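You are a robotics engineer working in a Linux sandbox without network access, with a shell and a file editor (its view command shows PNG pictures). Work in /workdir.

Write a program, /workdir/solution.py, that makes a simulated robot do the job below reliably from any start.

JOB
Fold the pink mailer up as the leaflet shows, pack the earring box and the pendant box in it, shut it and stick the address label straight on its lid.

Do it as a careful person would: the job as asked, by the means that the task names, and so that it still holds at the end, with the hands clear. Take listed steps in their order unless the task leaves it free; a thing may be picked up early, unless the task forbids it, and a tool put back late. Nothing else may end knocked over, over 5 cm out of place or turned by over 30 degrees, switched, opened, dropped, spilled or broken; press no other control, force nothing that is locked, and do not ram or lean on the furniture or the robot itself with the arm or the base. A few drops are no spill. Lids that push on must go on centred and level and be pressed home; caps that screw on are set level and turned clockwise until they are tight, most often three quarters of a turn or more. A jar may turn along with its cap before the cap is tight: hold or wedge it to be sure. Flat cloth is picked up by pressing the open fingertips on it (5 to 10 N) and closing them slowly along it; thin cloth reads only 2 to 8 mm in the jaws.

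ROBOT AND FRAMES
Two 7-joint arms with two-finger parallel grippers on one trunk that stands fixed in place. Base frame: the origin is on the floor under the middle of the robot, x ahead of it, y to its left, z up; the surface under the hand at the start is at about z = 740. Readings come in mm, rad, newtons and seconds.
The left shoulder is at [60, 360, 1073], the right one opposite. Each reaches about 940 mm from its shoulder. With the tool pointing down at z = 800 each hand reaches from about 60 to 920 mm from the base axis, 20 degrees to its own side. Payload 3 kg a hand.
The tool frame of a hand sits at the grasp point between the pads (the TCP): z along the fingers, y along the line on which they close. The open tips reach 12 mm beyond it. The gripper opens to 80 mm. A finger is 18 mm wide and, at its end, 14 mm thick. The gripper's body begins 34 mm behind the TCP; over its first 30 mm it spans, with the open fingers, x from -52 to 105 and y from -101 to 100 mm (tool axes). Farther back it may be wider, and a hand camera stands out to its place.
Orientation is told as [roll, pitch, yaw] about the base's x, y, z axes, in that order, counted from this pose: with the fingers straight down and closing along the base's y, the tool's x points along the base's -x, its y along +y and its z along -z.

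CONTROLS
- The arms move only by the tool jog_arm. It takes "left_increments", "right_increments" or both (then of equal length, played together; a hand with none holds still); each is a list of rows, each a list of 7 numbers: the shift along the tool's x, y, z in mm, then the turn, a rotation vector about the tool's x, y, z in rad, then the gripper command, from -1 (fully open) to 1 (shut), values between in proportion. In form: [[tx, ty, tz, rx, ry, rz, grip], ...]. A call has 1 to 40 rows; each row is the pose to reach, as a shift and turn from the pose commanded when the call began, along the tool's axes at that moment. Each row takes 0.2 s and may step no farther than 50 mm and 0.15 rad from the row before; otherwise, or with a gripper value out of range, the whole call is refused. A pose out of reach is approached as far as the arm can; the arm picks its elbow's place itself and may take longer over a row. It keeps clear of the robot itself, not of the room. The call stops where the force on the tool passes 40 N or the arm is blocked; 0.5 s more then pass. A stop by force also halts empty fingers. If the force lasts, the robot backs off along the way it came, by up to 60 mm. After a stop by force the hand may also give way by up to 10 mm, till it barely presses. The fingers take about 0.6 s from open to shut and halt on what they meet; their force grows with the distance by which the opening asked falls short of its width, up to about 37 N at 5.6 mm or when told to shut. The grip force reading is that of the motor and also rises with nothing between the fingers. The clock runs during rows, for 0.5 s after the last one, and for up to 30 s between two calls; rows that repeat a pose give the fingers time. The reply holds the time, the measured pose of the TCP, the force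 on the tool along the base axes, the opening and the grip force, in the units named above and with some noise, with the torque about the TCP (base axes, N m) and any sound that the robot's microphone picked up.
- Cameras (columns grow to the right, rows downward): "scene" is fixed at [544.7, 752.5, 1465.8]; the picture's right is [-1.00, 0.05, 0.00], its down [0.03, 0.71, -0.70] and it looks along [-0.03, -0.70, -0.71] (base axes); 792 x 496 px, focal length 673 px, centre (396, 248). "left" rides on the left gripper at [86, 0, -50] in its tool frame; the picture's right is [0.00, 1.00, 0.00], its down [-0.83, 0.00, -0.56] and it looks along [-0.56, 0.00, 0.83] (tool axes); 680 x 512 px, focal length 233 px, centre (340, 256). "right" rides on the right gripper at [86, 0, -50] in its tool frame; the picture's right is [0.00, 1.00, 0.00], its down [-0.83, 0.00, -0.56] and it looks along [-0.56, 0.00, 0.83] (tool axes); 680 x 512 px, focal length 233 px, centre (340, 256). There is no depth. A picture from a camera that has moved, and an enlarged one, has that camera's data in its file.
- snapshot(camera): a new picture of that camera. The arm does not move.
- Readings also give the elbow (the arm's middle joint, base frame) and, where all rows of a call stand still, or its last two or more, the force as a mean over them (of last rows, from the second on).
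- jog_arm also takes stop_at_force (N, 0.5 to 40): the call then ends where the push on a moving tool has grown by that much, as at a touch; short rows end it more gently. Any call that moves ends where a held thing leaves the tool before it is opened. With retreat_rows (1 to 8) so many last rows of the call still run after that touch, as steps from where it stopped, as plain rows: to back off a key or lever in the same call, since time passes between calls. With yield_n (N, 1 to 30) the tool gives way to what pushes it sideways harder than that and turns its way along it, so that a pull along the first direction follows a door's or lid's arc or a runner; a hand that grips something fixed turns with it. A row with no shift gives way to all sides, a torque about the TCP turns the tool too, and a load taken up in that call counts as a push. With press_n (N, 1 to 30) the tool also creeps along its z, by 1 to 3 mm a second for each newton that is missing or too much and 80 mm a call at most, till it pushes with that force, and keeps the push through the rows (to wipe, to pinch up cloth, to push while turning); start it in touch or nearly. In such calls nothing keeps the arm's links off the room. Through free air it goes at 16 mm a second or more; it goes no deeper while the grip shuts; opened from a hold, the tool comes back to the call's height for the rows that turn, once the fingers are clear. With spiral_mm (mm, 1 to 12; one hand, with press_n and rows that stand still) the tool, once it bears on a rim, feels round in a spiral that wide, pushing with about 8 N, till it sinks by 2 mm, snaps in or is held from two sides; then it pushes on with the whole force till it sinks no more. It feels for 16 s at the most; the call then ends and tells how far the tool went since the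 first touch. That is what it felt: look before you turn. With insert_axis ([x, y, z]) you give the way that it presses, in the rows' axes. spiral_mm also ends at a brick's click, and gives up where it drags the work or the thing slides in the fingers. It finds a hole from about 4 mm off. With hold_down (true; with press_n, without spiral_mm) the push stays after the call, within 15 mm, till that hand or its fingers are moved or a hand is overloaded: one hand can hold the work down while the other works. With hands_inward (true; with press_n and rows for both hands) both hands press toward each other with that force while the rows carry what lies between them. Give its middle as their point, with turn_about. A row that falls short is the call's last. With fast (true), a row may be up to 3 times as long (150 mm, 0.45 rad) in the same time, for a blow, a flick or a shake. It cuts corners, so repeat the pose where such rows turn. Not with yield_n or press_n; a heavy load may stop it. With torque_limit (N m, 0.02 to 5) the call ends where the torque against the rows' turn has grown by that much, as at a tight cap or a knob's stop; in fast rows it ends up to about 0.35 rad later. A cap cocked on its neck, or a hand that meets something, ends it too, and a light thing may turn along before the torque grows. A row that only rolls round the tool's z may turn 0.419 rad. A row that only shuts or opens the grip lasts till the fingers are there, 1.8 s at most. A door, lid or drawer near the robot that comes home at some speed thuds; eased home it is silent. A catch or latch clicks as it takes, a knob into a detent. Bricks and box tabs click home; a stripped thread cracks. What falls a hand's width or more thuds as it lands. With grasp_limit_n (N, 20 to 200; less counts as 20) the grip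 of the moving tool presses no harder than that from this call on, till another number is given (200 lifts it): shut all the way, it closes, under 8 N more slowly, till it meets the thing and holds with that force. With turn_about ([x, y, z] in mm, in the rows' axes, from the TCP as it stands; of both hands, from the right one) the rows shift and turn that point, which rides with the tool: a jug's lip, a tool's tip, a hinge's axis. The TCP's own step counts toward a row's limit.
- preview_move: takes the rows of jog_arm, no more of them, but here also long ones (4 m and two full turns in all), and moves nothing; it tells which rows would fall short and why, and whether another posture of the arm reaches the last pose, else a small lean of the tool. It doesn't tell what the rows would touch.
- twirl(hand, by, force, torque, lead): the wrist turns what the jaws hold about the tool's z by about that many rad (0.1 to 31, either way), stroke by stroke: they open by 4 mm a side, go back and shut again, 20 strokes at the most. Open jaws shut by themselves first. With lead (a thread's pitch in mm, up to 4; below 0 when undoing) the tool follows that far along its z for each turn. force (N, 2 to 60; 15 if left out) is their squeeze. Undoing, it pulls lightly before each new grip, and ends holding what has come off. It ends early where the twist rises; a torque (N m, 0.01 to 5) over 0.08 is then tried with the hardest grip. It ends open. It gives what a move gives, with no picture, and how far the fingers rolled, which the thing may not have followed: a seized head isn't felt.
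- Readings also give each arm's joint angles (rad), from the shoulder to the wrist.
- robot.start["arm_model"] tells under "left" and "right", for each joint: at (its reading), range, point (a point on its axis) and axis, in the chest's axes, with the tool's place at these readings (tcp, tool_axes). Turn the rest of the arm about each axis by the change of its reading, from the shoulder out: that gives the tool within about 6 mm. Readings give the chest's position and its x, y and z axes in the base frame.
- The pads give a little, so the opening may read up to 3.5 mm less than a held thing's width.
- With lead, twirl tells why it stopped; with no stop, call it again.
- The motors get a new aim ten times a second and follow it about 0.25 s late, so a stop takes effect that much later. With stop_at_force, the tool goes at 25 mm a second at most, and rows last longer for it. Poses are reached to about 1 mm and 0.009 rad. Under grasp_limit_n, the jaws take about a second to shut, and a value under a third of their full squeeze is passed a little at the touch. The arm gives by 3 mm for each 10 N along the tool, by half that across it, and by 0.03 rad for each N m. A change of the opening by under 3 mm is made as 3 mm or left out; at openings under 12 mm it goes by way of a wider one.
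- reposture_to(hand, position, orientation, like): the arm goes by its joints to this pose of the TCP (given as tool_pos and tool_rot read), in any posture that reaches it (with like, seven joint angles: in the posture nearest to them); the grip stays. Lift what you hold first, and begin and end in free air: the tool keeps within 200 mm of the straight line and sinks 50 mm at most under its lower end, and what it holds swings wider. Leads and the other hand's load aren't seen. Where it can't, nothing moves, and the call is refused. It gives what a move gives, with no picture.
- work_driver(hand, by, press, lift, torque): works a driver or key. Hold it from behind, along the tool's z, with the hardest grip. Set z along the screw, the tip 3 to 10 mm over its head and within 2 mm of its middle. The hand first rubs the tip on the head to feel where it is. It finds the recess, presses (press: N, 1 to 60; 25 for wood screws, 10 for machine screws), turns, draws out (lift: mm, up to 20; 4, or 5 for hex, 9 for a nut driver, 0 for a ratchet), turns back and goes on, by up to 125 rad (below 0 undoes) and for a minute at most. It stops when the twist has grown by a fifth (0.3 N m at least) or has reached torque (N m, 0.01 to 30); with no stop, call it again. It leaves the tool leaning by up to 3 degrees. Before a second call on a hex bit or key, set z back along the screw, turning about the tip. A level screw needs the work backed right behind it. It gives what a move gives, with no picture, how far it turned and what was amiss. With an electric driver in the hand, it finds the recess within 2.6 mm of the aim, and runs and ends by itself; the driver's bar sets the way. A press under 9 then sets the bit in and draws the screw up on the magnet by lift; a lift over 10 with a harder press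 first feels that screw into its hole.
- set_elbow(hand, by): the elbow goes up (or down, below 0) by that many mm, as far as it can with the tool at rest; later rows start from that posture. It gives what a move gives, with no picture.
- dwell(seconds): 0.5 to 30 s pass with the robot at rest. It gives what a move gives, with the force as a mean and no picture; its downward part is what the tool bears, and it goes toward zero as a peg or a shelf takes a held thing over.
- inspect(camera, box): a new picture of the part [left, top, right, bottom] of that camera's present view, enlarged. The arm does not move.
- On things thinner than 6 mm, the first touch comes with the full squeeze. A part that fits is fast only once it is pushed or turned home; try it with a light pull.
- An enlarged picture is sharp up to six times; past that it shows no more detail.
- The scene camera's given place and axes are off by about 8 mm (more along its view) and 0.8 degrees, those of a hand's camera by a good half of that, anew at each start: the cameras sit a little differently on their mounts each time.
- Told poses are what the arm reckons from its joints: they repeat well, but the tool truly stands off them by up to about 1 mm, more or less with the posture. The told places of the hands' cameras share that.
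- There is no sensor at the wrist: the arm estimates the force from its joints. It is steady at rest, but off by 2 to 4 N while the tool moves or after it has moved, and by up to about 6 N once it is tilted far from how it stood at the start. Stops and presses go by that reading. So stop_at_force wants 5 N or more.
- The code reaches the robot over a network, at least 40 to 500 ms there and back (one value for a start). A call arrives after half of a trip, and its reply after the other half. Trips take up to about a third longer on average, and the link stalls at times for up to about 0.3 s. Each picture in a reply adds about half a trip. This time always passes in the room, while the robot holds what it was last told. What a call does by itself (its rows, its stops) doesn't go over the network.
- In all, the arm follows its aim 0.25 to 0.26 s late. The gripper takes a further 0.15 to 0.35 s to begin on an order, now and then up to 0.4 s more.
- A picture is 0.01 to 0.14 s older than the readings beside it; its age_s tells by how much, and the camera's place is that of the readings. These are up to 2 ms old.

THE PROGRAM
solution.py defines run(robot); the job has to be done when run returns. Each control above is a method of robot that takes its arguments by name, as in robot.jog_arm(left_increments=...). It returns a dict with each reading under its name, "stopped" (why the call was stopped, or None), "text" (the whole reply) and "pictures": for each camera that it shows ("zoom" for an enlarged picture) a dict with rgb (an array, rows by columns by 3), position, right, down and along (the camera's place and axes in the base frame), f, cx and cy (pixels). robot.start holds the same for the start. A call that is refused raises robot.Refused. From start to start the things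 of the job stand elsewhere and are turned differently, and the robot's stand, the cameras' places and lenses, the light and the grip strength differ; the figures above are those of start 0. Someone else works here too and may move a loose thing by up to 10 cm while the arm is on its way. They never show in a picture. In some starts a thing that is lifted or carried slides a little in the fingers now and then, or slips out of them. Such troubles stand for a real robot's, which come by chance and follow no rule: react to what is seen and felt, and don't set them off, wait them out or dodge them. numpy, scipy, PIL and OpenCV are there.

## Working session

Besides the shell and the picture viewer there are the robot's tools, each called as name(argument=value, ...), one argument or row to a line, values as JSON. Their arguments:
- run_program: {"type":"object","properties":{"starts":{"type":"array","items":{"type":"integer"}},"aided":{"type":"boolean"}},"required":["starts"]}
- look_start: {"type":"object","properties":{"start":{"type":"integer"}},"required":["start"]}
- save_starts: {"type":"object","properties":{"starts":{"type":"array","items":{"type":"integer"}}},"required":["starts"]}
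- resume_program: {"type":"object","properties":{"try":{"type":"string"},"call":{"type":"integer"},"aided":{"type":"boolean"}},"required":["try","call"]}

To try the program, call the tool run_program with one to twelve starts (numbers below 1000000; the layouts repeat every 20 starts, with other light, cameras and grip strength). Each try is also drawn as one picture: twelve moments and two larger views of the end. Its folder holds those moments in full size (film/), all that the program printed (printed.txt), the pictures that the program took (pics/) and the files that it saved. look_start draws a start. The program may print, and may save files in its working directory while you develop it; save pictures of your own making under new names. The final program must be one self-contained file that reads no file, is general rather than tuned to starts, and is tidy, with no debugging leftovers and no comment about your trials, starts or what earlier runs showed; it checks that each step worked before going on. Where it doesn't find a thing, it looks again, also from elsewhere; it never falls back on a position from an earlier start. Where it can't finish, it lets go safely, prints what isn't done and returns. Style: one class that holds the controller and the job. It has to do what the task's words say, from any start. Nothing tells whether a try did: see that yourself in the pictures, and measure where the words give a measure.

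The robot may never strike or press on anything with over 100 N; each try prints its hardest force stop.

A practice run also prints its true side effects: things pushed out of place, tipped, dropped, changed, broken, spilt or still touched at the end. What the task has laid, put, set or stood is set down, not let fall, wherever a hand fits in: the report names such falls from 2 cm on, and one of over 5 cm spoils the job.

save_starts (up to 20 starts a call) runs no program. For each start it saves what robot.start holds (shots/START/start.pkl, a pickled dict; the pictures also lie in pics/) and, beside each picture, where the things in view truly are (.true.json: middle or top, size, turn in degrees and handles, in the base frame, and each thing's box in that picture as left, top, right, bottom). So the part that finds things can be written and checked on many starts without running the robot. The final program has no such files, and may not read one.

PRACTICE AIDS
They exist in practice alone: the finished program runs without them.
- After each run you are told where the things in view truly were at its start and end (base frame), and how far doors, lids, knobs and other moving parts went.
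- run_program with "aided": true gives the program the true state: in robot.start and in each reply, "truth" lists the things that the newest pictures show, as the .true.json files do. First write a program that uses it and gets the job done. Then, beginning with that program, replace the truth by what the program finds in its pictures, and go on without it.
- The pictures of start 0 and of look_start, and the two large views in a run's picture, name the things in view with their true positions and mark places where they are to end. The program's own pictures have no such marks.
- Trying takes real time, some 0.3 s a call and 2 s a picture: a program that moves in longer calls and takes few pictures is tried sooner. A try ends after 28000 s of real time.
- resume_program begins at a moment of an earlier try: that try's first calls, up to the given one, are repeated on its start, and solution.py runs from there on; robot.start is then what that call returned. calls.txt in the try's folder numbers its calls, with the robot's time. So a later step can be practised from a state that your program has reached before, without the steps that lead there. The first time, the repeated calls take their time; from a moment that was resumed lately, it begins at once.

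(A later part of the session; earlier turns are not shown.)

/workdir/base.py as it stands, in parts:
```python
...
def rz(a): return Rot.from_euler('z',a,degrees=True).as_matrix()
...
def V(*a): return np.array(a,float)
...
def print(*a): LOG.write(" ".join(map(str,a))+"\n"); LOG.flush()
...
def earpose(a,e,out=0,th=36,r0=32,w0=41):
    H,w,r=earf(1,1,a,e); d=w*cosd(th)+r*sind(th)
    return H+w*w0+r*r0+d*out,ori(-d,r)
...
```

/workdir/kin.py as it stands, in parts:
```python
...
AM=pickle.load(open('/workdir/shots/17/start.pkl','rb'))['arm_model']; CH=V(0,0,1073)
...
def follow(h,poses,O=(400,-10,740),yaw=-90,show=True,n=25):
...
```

```bash
cd /workdir && ls && cat base.py && cat mk lg k
```

```text
base.py
geo.py
k
kin.py
lg
mk
pics
runs
shots
solution.py
start0
tmp
import numpy as np, cv2, pickle
from scipy.spatial.transform import Rotation as Rot
np.set_printoptions(suppress=True,precision=1,linewidth=200)
R0=np.diag([-1.,1,-1])
def rpy2R(r): return Rot.from_euler('xyz',r).as_matrix()@R0
def R2rpy(R): return Rot.from_matrix(R@R0.T).as_euler('xyz')
def rz(a): return Rot.from_euler('z',a,degrees=True).as_matrix()
def ry(a): return Rot.from_euler('y',a,degrees=True).as_matrix()
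def rx(a): return Rot.from_euler('x',a,degrees=True).as_matrix()
def V(*a): return np.array(a,float)
def ori(z,x):
    z=V(*z);z/=np.linalg.norm(z);x=V(*x);x-=z*(x@z);x/=np.linalg.norm(x)
    return np.c_[x,np.cross(z,x),z]
LOG=open("log.txt","w")
def print(*a): LOG.write(" ".join(map(str,a))+"\n"); LOG.flush()
L,Rr='left','right'
def split(h,R):
    c=np.cross((0,0,-1),R[:,2]); n=np.linalg.norm(c); w=c/n*np.arctan2(n,-R[2,2]) if n>1e-9 else c
    T=Rot.from_rotvec(-w).as_matrix()@R@R0; y=np.arctan2(T[1,0],T[0,0]); lo=np.radians(-262 if h==L else -88)
    return np.r_[w,(y-lo)%(2*np.pi)+lo]
def join(q): return Rot.from_rotvec(q[:3]).as_matrix()@Rot.from_rotvec((0,0,q[3])).as_matrix()@R0
class Abort(Exception): pass
class Count:
    def __init__(s,r): s.r=r; s.n=0
    def __getattr__(s,k):
        def f(**kw):
            o=getattr(s.r,k)(**kw); s.n+=1; return o
        return f
class B:
    def __init__(s,robot):
        s.r=Count(robot); s.last=robot.start; s.hist={}
        s.cmd={h:s.meas(h) for h in(L,Rr)}
        s.grip={h:(1 if s.last[h+'_finger_gap']<10 else 1-s.last[h+'_finger_gap']/40) for h in(L,Rr)}
        for h in s.grip: s.grip[h]=max(-1,s.grip[h])
        s.O=V(0,0,0); s.M=np.eye(3); s.ang={}; s.th={}
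        if RESUME:
            s.cmd,s.grip,s.O,s.M,s.ang,s.r.n=pickle.loads(bytes.fromhex(RESUME))
    def save(s):
        s.hist[s.r.n]=pickle.dumps((s.cmd,s.grip,s.O,s.M,s.ang,s.r.n)).hex(); pickle.dump(s.hist,open('hist.pkl','wb'))
    def meas(s,h): return np.array(s.last[h+'_tool_pos'],float),rpy2R(s.last[h+'_tool_rot'])
    def frame(s,x,y,yaw): s.O=V(x,y,740); s.M=rz(yaw)
    def tip(s,h):
        p,R=s.meas(h); return s.M.T@(p+12*R[:,2]-s.O)
    def ctip(s,h):
        p,R=s.cmd[h]; return s.M.T@(p+12*R[:,2]-s.O)
    def cR(s,h): return s.M.T@s.cmd[h][1]
    def state(s):
        t=s.last.get('truth') or []
        if isinstance(t,dict): t=t['things']
        out=[]
        for x in t:
            s.th[x['name']]=x
            if 'now' in x:
                n=''.join(w[0] for w in x['name'].split()[2:]); s.ang[n]=x['now']
                if abs(x['now'])>0.5: out.append(f"{n}={x['now']:.0f}")
            elif x['name']=='pink mailer': out.append(f"M={x['centre']},{x['yaw']},{x['tilt']}")
        return ' '.join(sorted(out))
    def log(s,h,tag=''):
        o=s.last; g=L if h==Rr else Rr
        f=lambda k:(s.M.T@np.array(o[k+'_force'])).round().astype(int)
        s.state(); s.save()
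        print(f"#{s.r.n} {o['time_s']:.0f} {tag} {h[0]}{s.ctip(h)} e{s.tip(h)-s.ctip(h)} F{f(h)} g{o[h+'_finger_gap']:.0f} oF{f(g)} {(o['stopped'] or '')[:60]} {s.state()}",*[l for l in o['text'].split('\n') if 'sound' in l or 'heard' in l or 'short' in l])
    def path(s,h,pts,step=30,rs=0.1,grip=None,tag='',**kw):
        """pts: list of (tip, R) in the mailer frame"""
        if grip is not None: s.grip[h]=grip
        p0,Q0=s.cmd[h]; W=[]
        for p,R,*g in pts:
            if g: s.grip[h]=g[0]
            R=Q0 if R is None else s.M@R
            p=s.O+s.M@V(*p)-12*R[:,2]
            q0=split(h,Q0); w=split(h,R)-q0
            n=int(max(1,np.ceil(np.linalg.norm(p-p0)/step-1e-6),np.ceil(np.linalg.norm(w)/rs)))
            W+=[(p0+(p-p0)*k/n,join(q0+w*k/n),s.grip[h]) for k in range(1,n+1)]
            p0,Q0=p,R
        for i in range(0,len(W),40):
            p0,Q0=s.cmd[h]
            rows=[[*map(float,Q0.T@(p-p0)),*map(float,Rot.from_matrix(Q0.T@R).as_rotvec()),float(g)] for p,R,g in W[i:i+40]]
            o=s.last=s.r.jog_arm(**{h+'_increments':rows},**kw)
            s.cmd[h]=W[i:i+40][-1][:2]
            if o['stopped'] or 'press_n' in kw or 'short' in o['text']:
                s.cmd[h]=s.meas(h)
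                if o['stopped']:
                    if 'force' in o['stopped']: s.cmd={k:s.meas(k) for k in(L,Rr)}
                    break
        s.log(h,tag)
        if (o['stopped'] and 'stop_at_force' not in kw) or 'out of reach' in o['text']: print(o['text'][:600]); s.snap(L); s.snap(Rr); s.snap('scene'); raise Abort
        return o
    def both(s,pl,pr,grip=(None,None),tag='',**kw):
        """rows (tip,R) for both hands, one row each"""
        for h,g in zip((L,Rr),grip):
            if g is not None: s.grip[h]=g
        for i in range(0,len(pl),40):
            arg={}
            for h,pts in((L,pl),(Rr,pr)):
                p0,Q0=s.cmd[h]; rows=[]; Q=Q0
                for p,R in pts[i:i+40]:
                    Q=Q if R is None else s.M@R
                    p=s.O+s.M@V(*p)-12*Q[:,2]
                    rows.append([*map(float,Q0.T@(p-p0)),*map(float,Rot.from_matrix(Q0.T@Q).as_rotvec()),float(s.grip[h])])
                arg[h+'_increments']=rows; s.cmd[h]=(p,Q)
            o=s.last=s.r.jog_arm(**arg,**kw)
            if o['stopped'] or 'short' in o['text']:
                s.cmd={h:s.meas(h) for h in(L,Rr)}; break
        s.log(L,tag); s.log(Rr,tag); return o
    def go(s,h,p,R=None,**kw): return s.path(h,[(p,R)],**kw)
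    def snap(s,c):
        s.last2=s.r.snapshot(camera=c); 
        if 'truth' in s.last2: s.last=dict(s.last,truth=s.last2['truth'])
        s.save(); return s.last2['pictures'][c]
    def dwell(s,t,h=Rr): s.last=s.r.dwell(seconds=t); s.log(h,'dwell')
DN=(0,0,-1)
UP=V(0,0,1)
def tool(lean,cam):
    """lean: horizontal vector, length = degrees, the way the hand leans; cam: camera side"""
    l=V(*lean,0); a=np.linalg.norm(l)
    R=ori(DN,(*cam,0))
    return R if a==0 else Rot.from_rotvec(np.cross(UP,l/a)*np.radians(a)).as_matrix()@R
def sink(R):
    """how far the rounded tip reaches below its middle"""
    return 8.5*abs(R[2,0])
class Pad:
    """outer pad of an open hand; n = outward direction, cam = camera side, side = lean toward the camera"""
    def __init__(s,n,cam,side=0,lean=3.,gap=80):
        s.n=V(*n,0); c=V(*cam,0); s.grip=1-gap/40
        s.R=Rot.from_rotvec(np.cross(UP,s.n)*np.radians(lean)).as_matrix()@tool(c[:2]*side,cam)
        s.out=s.R[:,1]*np.sign(s.R[:,1]@s.n)*gap/2-UP*(sink(s.R)+14*np.sin(np.radians(lean)))
    def __call__(s,p): return V(*p)-s.out
def hold(b,h,p,R,grip=1,z=-3,top=3,hi=90):
    k=sink(R)+top-3
    b.go(h,(*p,hi+k),R,grip=grip); b.go(h,(*p,7+k)); b.go(h,(*p,z+k),step=1.5,tag='hold')
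def catch(b,h,pad,hinge,r,pre=2.0,hi=90):
    H=V(*hinge,0); at=lambda d,z: pad(H+pad.n*d+UP*z)
    b.go(h,at(r+7,hi),pad.R,grip=pad.grip); b.go(h,at(r+7,5)); b.go(h,at(r+7,-.4),step=2)
    d=r-pre+.5
    for k in range(4):
        b.go(h,at(d,-.3),step=2)
        e=(b.tip(h)-b.ctip(h))@pad.n
        if e>pre-.5: break
        d-=pre+.2-e
    return at,d
def arc(at,d,a0,a1,da=2.5,drop=0): return [(at(d*np.cos(a),d*np.sin(a)-drop),None) for a in np.radians(np.arange(a0,a1+.01,da))]
def roll(at,r,c,a0,a1,da=4):
    """no-slip stroke: edge on the pad c over the tip, past 90 the tip on the face"""
    out=[]
    for a in np.radians(np.linspace(a0,a1,int(np.ceil(abs(a1-a0)/da))+1)):
        q=V(np.cos(a),np.sin(a)); n=V(q[1],-q[0])*1.5
        p=(r*q-V(0,c) if a<np.pi/2 else (r-c)*q)+n+V(0,1.5)
        out.append((at(*p),None))
    return out

G=lambda gap: 1-gap/40
cosd=lambda a: np.cos(np.radians(a)); sind=lambda a: np.sin(np.radians(a))
def park(b,h):
    t=b.ctip(h); sg=-1 if h==L else 1
    b.path(h,[((t[0],t[1],max(t[2],150)),None),((sg*260,0,230),None)],step=45)

def retrue(b,h=L):
    """take the frame from the truth"""
    b.snap(h); b.state(); t=b.th['pink mailer']; b.frame(t['centre'][0],t['centre'][1],t['yaw'])

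def drag(b,h,x,y,yaw,speed=5,z=-1.5,hi=90):
    R=tool((0,0),(0,-1))
    hold(b,h,(0,20),R,grip=-1,z=z,hi=hi)
    O0,a0=b.O.copy(),np.degrees(np.arctan2(b.M[1,0],b.M[0,0])); M0=b.M.copy()
    n=int(max(np.hypot(x-O0[0],y-O0[1])/speed,abs(yaw-a0)/speed*3))+1; pts=[]
    for k in np.arange(1,n+1)/n:
        O=O0+(V(x,y,740)-O0)*k; M=rz(a0+(yaw-a0)*k)
        pts.append((M0.T@(O+M@V(0,20,z)-O0),M0.T@M@R))
    b.path(h,pts,tag='drag'); b.frame(x,y,yaw)
    b.go(h,(0,20,12),step=4)
def back(n,cam,lean=2,side=0):
    """closed hand whose finger's back meets an edge with outward normal n"""
    n=V(*n,0); R=Rot.from_rotvec(np.cross(UP,-n)*np.radians(lean)).as_matrix()@tool(V(*cam)*side,cam)
    return R,n*13+UP*(13*sind(lean)+sink(R))
def lift(b,h,H,n,r,cam,a1,c=2,pre=2,side=0,hi=50,split=0,relief=0,lean=2):
    R,off=back(n,cam,side=side,lean=lean); H=V(*H,0); n=V(*n,0); at=lambda d,z: H+n*d+UP*z+off+n*c*sind(lean)*(lean<0)
    z0=1.5-c
    b.go(h,at(r+6,hi),R,grip=1); b.go(h,at(r+6,5)); b.go(h,at(r+6,z0),step=2)
    d=r-pre
    for k in range(5):
        b.go(h,at(d,z0),step=2,tag='catch')
        e=(b.tip(h)-b.ctip(h))@n
        if e>pre-.6: break
        d-=max(1,pre-e)
    r0=d+e; print('edge at',r0)
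    def pt(a):
        q=V(cosd(a),sind(a)); k=pre*max(0,1-a/50)-relief*min(a,90)/90
        p=((r0-k)*q-V(0,c) if a<90 else (r0-k-c)*q)+V(q[1],-q[0])*1.5+V(0,1.5)
        p[1]+=1.5*max(0,1-a/30)
        return at(*p),None
    pts=[pt(a) for a in np.r_[1.5,3,5,7.5,np.linspace(10,a1,int((a1-10)/3.5)+1)]]
    for i in range(0,len(pts),split or 99):
        b.path(h,pts[i:i+(split or 99)],tag='lift')
        if split: b.snap(h)
    return pt
def up(b,h,z=130):
    t=b.ctip(h); b.path(h,[((t[0],t[1],t[2]+8),None)],step=4); b.go(h,(t[0],t[1],max(z,t[2]+20)))
def earf(sg,fb,a,e):
    """hinge foot, up the hinge, along the ear; fb=-1 front, +1 back"""
    w=V(0,fb*cosd(a),sind(a)); n=V(0,-fb*sind(a),cosd(a))
    return V(sg*80,fb*54.4,1.5),w,V(sg,0,0)*cosd(e)+n*sind(e)
def airear(b,h,sg,a,e1,e0=0):
    def pose(e,w0=33,a=a):
        H,w,r=earf(sg,-1,a,e); return H+w*w0+r*30,ori(-w,r)
    b.path(h,[pose(e0,95)],grip=G(30)); b.path(h,[pose(e0)],step=12); b.path(h,[pose(e0)]*2,grip=1,tag='pinch')
    b.path(h,[pose(e,a=87) for e in np.linspace(e0,e1,int((e1-e0)/5)+1)],tag='turn'); b.snap(h); b.dwell(6,h)
    b.path(h,[pose(e,a=87) for e in np.linspace(e1,90,8)]); b.path(h,[pose(90,a=87)]*2,grip=G(30)); b.path(h,[pose(90,95,a=87)]); b.snap(h); b.log(h,'free')

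def earpose(a,e,out=0,th=36,r0=32,w0=41):
    H,w,r=earf(1,1,a,e); d=w*cosd(th)+r*sind(th)
    return H+w*w0+r*r0+d*out,ori(-d,r)
def uv(a): return V(cosd(a),sind(a))
def rollpose(sg,al,ph,gap,c=12,lam=0,v=-8,fwd=5,ds=0,dz=0):
    """inner finger on the inner wall; lam = outward lean"""
    be=al+ph; J=V(83,1.5)+61*uv(al)+6.7*uv(al+ph/2); q=uv(be); n=V(q[1],-q[0])*1.5
    upv=uv(90-lam); out=uv(-lam)
    if be<90-lam: pad=J+59.5*q+n-c*upv+14*out
    elif be<180-lam: pad=J+(59.5-c)*q+n+14*out
    else: pad=J+(45.5-c)*q+n
    m=pad+out*gap/2+V(ds,dz)
    R=ry(sg*lam)@rx(fwd)@tool((0,0),(0,-1))
    return V(sg*m[0],v,m[1]+sink(rx(fwd)@tool((0,0),(0,-1)))*(be>90)),R,G(gap)
#!/usr/bin/env python3
import sys,pickle,glob
r=None
if len(sys.argv)>1: r=pickle.load(open(glob.glob(f'runs/{int(sys.argv[1]):03d}_*')[0]+'/hist.pkl','rb'))[int(sys.argv[2])]
open('solution.py','w').write(f'RESUME={r!r}\n'+open('base.py').read()+open('/tmp/x.py').read().replace('def run(','def run0(')+'\ndef run(robot):\n    try: run0(robot)\n    except Abort: pass\n')
#!/bin/bash
d=$(ls -d /workdir/runs/*/ | sort | tail -1); echo $d; cat $d/log.txt | sed -e 's/M=\[\([0-9]*\)\.0, \(-*[0-9]*\)\.0, \([0-9]*\)\.0\],\(-*[0-9]*\)\.0/M=\1,\2,\3,\4/' -e 's/  */ /g' | cut -c1-${1:-220}
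#!/bin/bash
cd /workdir; PYTHONPATH=/workdir:$PYTHONPATH python3 /tmp/k.py
```

```bash
cd /workdir && cat kin.py geo.py && ls runs* 2>/dev/null | tail -5; ls tmp
```

```text
import pickle,numpy as np
from scipy.spatial.transform import Rotation as Rot
RESUME=None
exec(open('/workdir/base.py').read().replace('LOG=open("log.txt","w")','').replace('def print(','def print_('))
AM=pickle.load(open('/workdir/shots/17/start.pkl','rb'))['arm_model']; CH=V(0,0,1073)
def rod(a,t):
    K=np.array([[0,-a[2],a[1]],[a[2],0,-a[0]],[-a[1],a[0],0]]); return np.eye(3)+np.sin(t)*K+(1-np.cos(t))*K@K
def fk(h,q):
    m=AM[h]; R=np.eye(3); p=np.zeros(3); A=[];P=[]
    for i in range(7):
        a=V(*m['axis'][i]); a/=np.linalg.norm(a); c=V(*m['point'][i])
        A.append(R@a); P.append(R@c+p+CH); Q=rod(a,q[i]-m['at'][i]); p=R@(c-Q@c)+p; R=R@Q
    return R@V(*m['tcp'])+p+CH,R@np.array(m['tool_axes']).T,np.array(A),np.array(P)
def ik(h,p,R,q,n=40,center=.3):
    rg=np.array(AM[h]['range']); q=q.copy()
    for k in range(n):
        x,Q,A,P=fk(h,q); e=np.r_[(p-x)/300,Rot.from_matrix(R@Q.T).as_rotvec()]
        J=np.r_[np.cross(A,x-P).T/300,A.T]; Ji=J.T@np.linalg.inv(J@J.T+1e-4*np.eye(6))
        g=np.exp(-(q-rg[:,0])/.25)-np.exp(-(rg[:,1]-q)/.25)
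        dq=Ji@e+(np.eye(7)-Ji@J)@g*center*(k<n-5)
        q=np.clip(q+dq*min(1,.3/max(1e-9,np.abs(dq).max())),rg[:,0],rg[:,1])
    return q,np.linalg.norm(e),np.minimum(q-rg[:,0],rg[:,1]-q)
def follow(h,poses,O=(400,-10,740),yaw=-90,show=True,n=25):
    M=rz(yaw); q=V(*AM[h]['at']); x,Q,_,_=fk(h,q); out=[]
    for j,(t,R) in enumerate(poses):
        R=M@R; p=V(*O)+M@V(*t)-12*R[:,2]
        a,b=split(h,Q),split(h,R); m=int(np.linalg.norm(b-a)/.3)+1
        for k in range(1,m+1): q,e,mg=ik(h,x+(p-x)*k/m,join(a+(b-a)*k/m),q,n)
        x,Q=p,R; out.append(mg.min() if e<.01 else -e)
        if show: print(j,q.round(2),'err %.3f margin %.2f j%d'%(e,mg.min(),mg.argmin()+1),'yaw %.0f'%np.degrees(b[3]))
    return out
np.set_printoptions(precision=2)
from kin import *
# hand boxes in tool axes from the TIP: (x0,x1,y0,y1,depth0,depth1)
def hand(gap):
    g=gap/2
    return dict(body=(-21,21,-101,101,46,117),black=(-52,-20,-18,18,56,94),cam=(78,114,-14,14,62,98),brk=(20,80,-14,14,72,110),wrist=(-48,48,-48,48,124,260),
      f1=(-9,9,g,g+14,0,20),f2=(-9,9,-g-14,-g,0,20),k1=(-10,10,g,g+26,28,46),k2=(-10,10,-g-26,-g,28,46))
def sdf(P,pose,bx):
    t,R=pose; q=(P-t)@R; q=q*[1,1,-1]; c=V(bx[0]+bx[1],bx[2]+bx[3],bx[4]+bx[5])/2; e=V(bx[1]-bx[0],bx[3]-bx[2],bx[5]-bx[4])/2
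    d=np.abs(q-c)-e
    if bx[4]==124: d=np.c_[np.hypot(q[:,0],q[:,1])-50,d[:,2]]
    return np.linalg.norm(np.maximum(d,0),axis=1)+np.minimum(d.max(1),0)
def surf(pose,bx,st=6):
    t,R=pose; ax=[np.linspace(bx[2*i],bx[2*i+1],int((bx[2*i+1]-bx[2*i])/st)+2) for i in range(3)]
    q=np.stack(np.meshgrid(*ax,indexing='ij'),-1); m=np.zeros(q.shape[:3],bool); m[[0,-1]]=m[:,[0,-1]]=m[:,:,[0,-1]]=True
    q=q[m]
    if bx[4]==124: q[:,:2]*=(50/np.maximum(50,np.hypot(q[:,0],q[:,1])))[:,None]
    return t+(q*[1,1,-1])@R.T
def fill(poly,st=4):
    p=np.array(poly,float); e=np.concatenate([np.linspace(a,b,int(np.linalg.norm(b-a)/2)+2) for a,b in zip(p,np.roll(p,-1,0))])
    g=np.stack(np.meshgrid(np.arange(p[:,0].min(),p[:,0].max(),st),np.arange(p[:,1].min(),p[:,1].max(),st)),-1).reshape(-1,2)
    g=g[[cv2.pointPolygonTest(p.astype('f'),tuple(map(float,x)),False)>0 for x in g]]
    return np.c_[np.r_[e,g],np.zeros(len(e)+len(g))]
mir=lambda P:[(-x,y) for x,y in P]
rect=lambda a,b,c,d:[(a,c),(b,c),(b,d),(a,d)]
flp=lambda P:[(x,-y) for x,y in P]
EAR=[(80,58),(130,58),(130,100),(105,112.5),(80,115)]; WING=[(73,120),(90,124),(105,136),(125,166),(125,199),(73,218)]
PAN=dict(base=(None,None,None,rect(-83,83,-54.4,54.4)),fw=('base',(0,-54.4),(-1,0),rect(-80,80,-116,-54.4)),bw=('base',(0,54.4),(1,0),rect(-80,80,54.4,116)),
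  l=('bw',(0,116),(1,0),rect(-73,73,116,221)),tf=('l',(0,221),(1,0),[(-68,221),(68,221),(68,258),(50,275),(-50,275),(-68,258)]))
for k,sg,f in(('r',1,lambda P:P),('l',-1,mir)):
    ax=(0,-sg)
    PAN[k+'fe']=('fw',(80*sg,0),ax,f(flp(EAR))); PAN[k+'be']=('bw',(80*sg,0),ax,f(EAR)); PAN[k+'lw']=('l',(73*sg,0),ax,f(WING))
    PAN[k+'ow']=('base',(83*sg,0),ax,f(rect(83,144,-56,56))); PAN[k+'wt']=(k+'ow',(144*sg,0),ax,f(rect(144,150.7,-52,52)))
    PAN[k+'iw']=(k+'wt',(150.7*sg,0),ax,f([(150.7,-52),(210.2,-49),(210.2,49),(150.7,52)]))
PTS={k:fill(v[3]) for k,v in PAN.items()}
def tf(k,A):
    par,c,ax,_=PAN[k]
    if par is None: return np.eye(3),V(0,0,1.5)
    R,p=tf(par,A); Q=rod(V(*ax,0),np.radians(A.get(k,0))); c=V(*c,0)
    return R@Q,p+R@(c-Q@c)
def card(A): return {k:PTS[k]@tf(k,A)[0].T+tf(k,A)[1] for k in PAN}
def clear(pose,gap,A,other=None,ogap=3,skip=(),top=4):
    C=card(A); out=[]
    for n,bx in hand(gap).items():
        for k,P in C.items():
            if n[0]=='f' and k in skip or n[0]=='k' and k in skip and False: continue
            out.append((sdf(P,pose,bx).min()-1.5,n,k))
        S=surf(pose,bx)
        if n[0]!='f': out.append((S[:,2].min(),n,'table'))
        if other is not None:
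            for m,ob in hand(ogap).items(): out.append((sdf(S,other,ob).min(),n,'other '+m))
    out=[o for o in sorted(out) if not(o[1][0]=='k' and o[2] in skip and o[0]>-1.6)]
    return out[:top]
def fmt(c): return ' '.join(f'{n}-{k}:{d:.0f}' for d,n,k in c)
030_start17
031_start17
032_start17
033_start17
034_start17
hand.py
lay.png
lay.py
m.png
mont.py
o.png
ortho.py
```

View /workdir/start0/pics/000_scene.png

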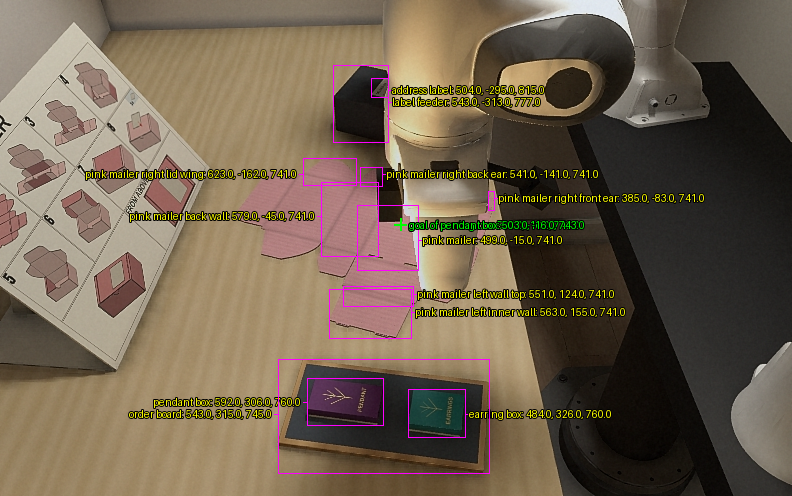

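```bash
cd /workdir && ls runs/033_start17 runs/033_start17/* runs/034_start17/* | head -80; cat /tmp/x.py; ./lg
```

```text
runs/033_start17/calls.txt
runs/033_start17/film.png
runs/033_start17/hist.pkl
runs/033_start17/log.txt
runs/033_start17/printed.txt
runs/033_start17/solution.py
runs/034_start17/calls.txt
runs/034_start17/film.png
runs/034_start17/hist.pkl
runs/034_start17/log.txt
runs/034_start17/printed.txt
runs/034_start17/solution.py

runs/033_start17:
calls.txt
film
film.png
hist.pkl
log.txt
pics
printed.txt
solution.py

runs/033_start17/film:
00_95s.png
01_107s.png
02_114s.png
03_130s.png
04_137s.png
05_155s.png
06_167s.png
07_190s.png
08_201s.png
09_228s.png
10_241s.png
11_251s.png

runs/033_start17/pics:
108_right.json
108_right.png
109_right.json
109_right.png
118_right.json
118_right.png
121_right.json
121_right.png
123_right.json
123_right.png
129_right.json
129_right.png
133_right.json
133_right.png
144_left.json
144_left.png
147_left.json
147_left.png
149_left.json
149_left.png
155_left.json
155_left.png
161_left.json
161_left.png
163_left.json
163_left.png
166_left.json
166_left.png
171_left.json
171_left.png
172_scene.json
172_scene.png

runs/034_start17/film:
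00_157s.png
01_167s.png
02_178s.png
03_201s.png
04_215s.png
05_228s.png
06_241s.png
07_254s.png
def run(robot):
    b=B(robot); up(b,Rr); retrue(b,Rr)
    b.go(L,(-229,-60,180))
    e=b.ang['rbe']
    b.path(Rr,[earpose(0,e,60)],grip=G(30)); b.path(Rr,[earpose(0,e)],step=12); b.path(Rr,[earpose(0,e)]*2,grip=1,tag='pinch')
    A=np.arange(3,88.1,2.5); E=np.interp(A,[0,30,72,90],[e,e,30,30])
    P=[earpose(a,k) for a,k in zip(A,E)]
    for i in range(0,len(P),7):
        b.path(Rr,P[i:i+7],tag='raise'); b.snap('scene')
    b.dwell(3); b.snap(L)
/workdir/runs/034_start17/
#138 251 r[115. 26. 4.1] e[ 0.2 0.2 -0.5] F[0 0 0] g80 oF[ 1 -2 -1] M=407,-7,742,-92,0 fw=84 liw=11 lwt=17 rbe=75 rfe=73
#139 253 r[115. 26. 130.] e[ 0.6 0.1 -0.1] F[ 0 0 -1] g80 oF[ 0 -1 1] M=407,-7,742,-92,0 fw=84 lfe=73 liw=11 lwt=17 rbe=75 rfe=73
#141 254 l[-229. -60. 180.] e[ 1. -0.1 -0.4] F[ 2 -1 1] g0 oF[1 0 0] M=407,-7,742,-92,0 fw=84 lfe=73 liw=11 lwt=17 rbe=75 rfe=73
#142 262 r[101. 120.7 81.7] e[-0.1 -0. 0.3] F[0 1 0] g30 oF[ 1 -2 2] M=407,-7,742,-92,0 lbe=85 liw=11 rbe=75 rfe=73
#143 263 r[87.4 94.4 29.6] e[ 0.1 0.1 -0.1] F[1 2 1] g30 oF[ 1 -2 2] M=407,-7,742,-92,0 fw=84 lbe=85 rbe=75 rfe=73
#144 265 pinch r[87.4 94.4 29.6] e[-0. 0.1 0.1] F[1 1 1] g3 oF[ 1 -2 2] M=407,-7,742,-92,0 fw=84 lbe=85 rbe=75 rfe=73
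#145 267 raise r[87.4 83.8 40.5] e[-0.4 -0.2 0.9] F[0 1 1] g3 oF[ 1 -3 1] M=407,-6,742,-92,1 bw=17 fw=84 lbe=85 rbe=75 rfe=73
#147 269 raise r[90.2 71.2 46.8] e[-0.1 -0.6 0.2] F[1 1 2] g3 oF[-2 -1 0] M=406,-6,742,-92,0 bw=35 fw=84 lbe=85 rbe=69 rfe=73
#149 271 raise r[98.4 60.6 46.9] e[-0. 0.2 0.4] F[2 1 2] g3 oF[ 3 -3 2] M=407,-6,742,-92,0 bw=52 fw=84 lbe=85 rbe=50 rfe=73
#151 272 raise r[101.5 59.8 48. ] e[0. 0. 0.] F[2 1 2] g3 oF[0 0 2] M=408,-7,742,-93,1 bw=56 fw=84 liw=11 rbe=44 rfe=73 right hand out of reach, approached as far as the arm can: row 3 (row 3: joint 6, 7 at its end (1 is
time_s: 272.2
left_tool_pos: [354.9, 222.6, 931.4]
left_tool_rot: [0.035, 0.002, -0.034]
left_force: [-0.5, 0.0, 2.4]
left_moment: [0.13, -0.02, 0.1]
left_finger_gap: 0.0
left_finger_force: 24.6
left_joint angles: [-0.054, -0.501, 0.592, 2.911, 0.372, 0.71, 0.15]
left_elbow: [-29.1, 309.1, 1383.2]
right_tool_pos: [459.4, -118.0, 796.6]
right_tool_rot: [-0.492, 0.628, -2.78]
right_force: [1.2, -1.8, 2.3]
right_moment: [0.02, 0.52, 0.26]
right_finger_gap: 2.8
right_finger_force: 45.0
right_joint angles: [-0.632, 0.895, 0.874, 2.702, -0.133, -0.571, -3.644]
right_elbow: [323.0, -473.9, 1229.0]
ri
```

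View /workdir/runs/034_start17/film.png

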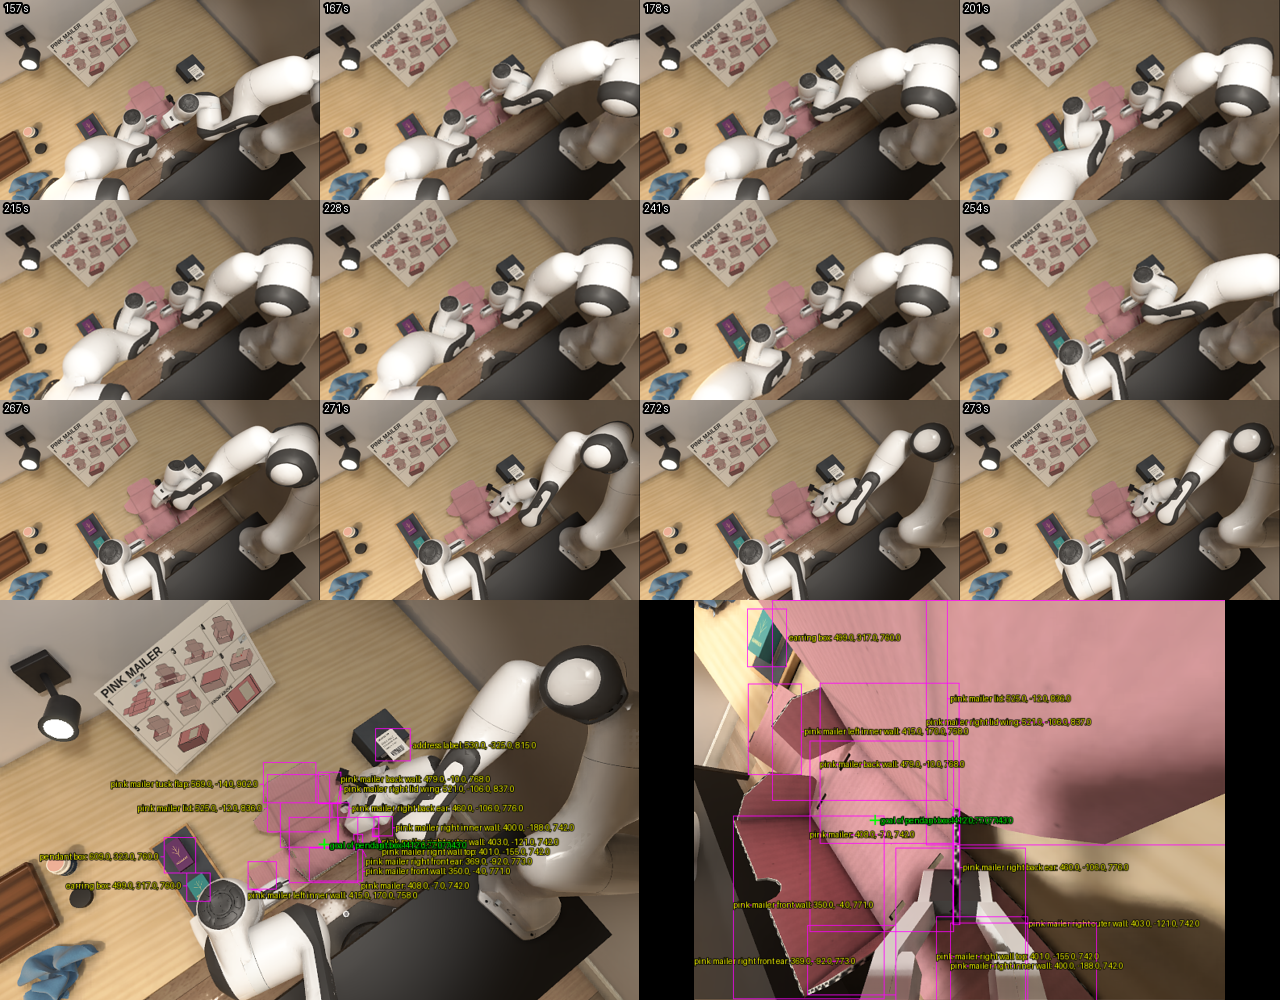

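```bash
cd /workdir
cat > /tmp/k.py <<'E'
from geo import *
print(AM['right']['range'])
for th in (30,38):
 for X,Y,dy in ((400,-10,0),(450,20,0),(480,30,0),(520,30,0),(450,20,20),(450,20,-20)):
  for e1 in (50,65):
    A=np.arange(0,91,10.); P=[]
    for a in A:
        t,R=earpose(a,np.interp(a,[0,30,72,90],[80,80,e1,e1]),th=th)
        Q=rz(dy*a/90); P.append((Q@t+V(-(Y+10),X-400,0)*a/90,Q@R))
    print(th,X,Y,dy,e1,np.array(follow(Rr,P,show=False)))
E
./k
```

```text
[[-2.86234, 2.86234], [-1.72788, 1.72788], [-2.86234, 2.86234], [0.10472, 3.03687], [-2.86234, 2.86234], [-0.57596, 3.12414], [-3.64774, 2.07694]]
30 400 -10 0 50 [ 0.76  0.92  1.07  0.98  0.79  0.64  0.53  0.48  0.2  -0.08]
30 400 -10 0 65 [ 0.76  0.92  1.07  0.98  0.8   0.64  0.51  0.42  0.23 -0.06]
30 450 20 0 50 [0.76 0.91 1.04 1.05 0.89 0.75 0.64 0.58 0.35 0.06]
30 450 20 0 65 [0.76 0.91 1.04 1.05 0.89 0.75 0.64 0.55 0.35 0.08]
30 480 30 0 50 [0.76 0.9  1.02 1.09 0.94 0.81 0.71 0.65 0.42 0.13]
30 480 30 0 65 [0.76 0.9  1.02 1.09 0.95 0.82 0.71 0.62 0.4  0.15]
30 520 30 0 50 [0.76 0.89 1.   1.1  1.   0.88 0.79 0.73 0.5  0.21]
30 520 30 0 65 [0.76 0.89 1.   1.1  1.01 0.89 0.79 0.71 0.46 0.21]
30 450 20 20 50 [0.76 0.89 1.   1.11 0.98 0.86 0.76 0.7  0.58 0.28]
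30 450 20 20 65 [0.76 0.89 1.   1.11 0.99 0.86 0.74 0.65 0.46 0.17]
30 450 20 -20 50 [0.76 0.93 1.07 0.97 0.79 0.65 0.54 0.51 0.18 0.02]
30 450 20 -20 65 [0.76 0.93 1.07 0.97 0.8  0.66 0.54 0.46 0.33 0.19]
38 400 -10 0 50 [ 0.87  1.02  1.03  0.86  0.69  0.56  0.49  0.26  0.   -0.36]
38 400 -10 0 65 [ 0.87  1.02  1.03  0.86  0.69  0.55  0.45  0.27 -0.02 -0.34]
38 450 20 0 50 [ 0.87  1.    1.08  0.93  0.78  0.66  0.58  0.4   0.1  -0.19]
38 450 20 0 65 [ 0.87  1.    1.08  0.93  0.78  0.66  0.56  0.38  0.1  -0.18]
38 480 30 0 50 [ 0.87  1.    1.11  0.97  0.83  0.71  0.64  0.46  0.16 -0.1 ]
38 480 30 0 65 [ 0.87  1.    1.11  0.97  0.83  0.72  0.63  0.42  0.16 -0.1 ]
38 520 30 0 50 [0.87 0.99 1.09 1.02 0.88 0.78 0.71 0.53 0.24 0.  ]
38 520 30 0 65 [ 0.87  0.99  1.09  1.02  0.89  0.78  0.7   0.48  0.22 -0.01]
38 450 20 20 50 [0.87 0.99 1.09 1.   0.86 0.76 0.68 0.64 0.37 0.12]
38 450 20 20 65 [ 0.87  0.99  1.09  1.    0.87  0.75  0.66  0.5   0.22 -0.06]
38 450 20 -20 50 [ 0.87  1.02  1.02  0.86  0.69  0.57  0.51  0.17 -0.04 -0.22]
38 450 20 -20 65 [0.87 1.02 1.02 0.86 0.7  0.57 0.48 0.31 0.11 0.05]
```

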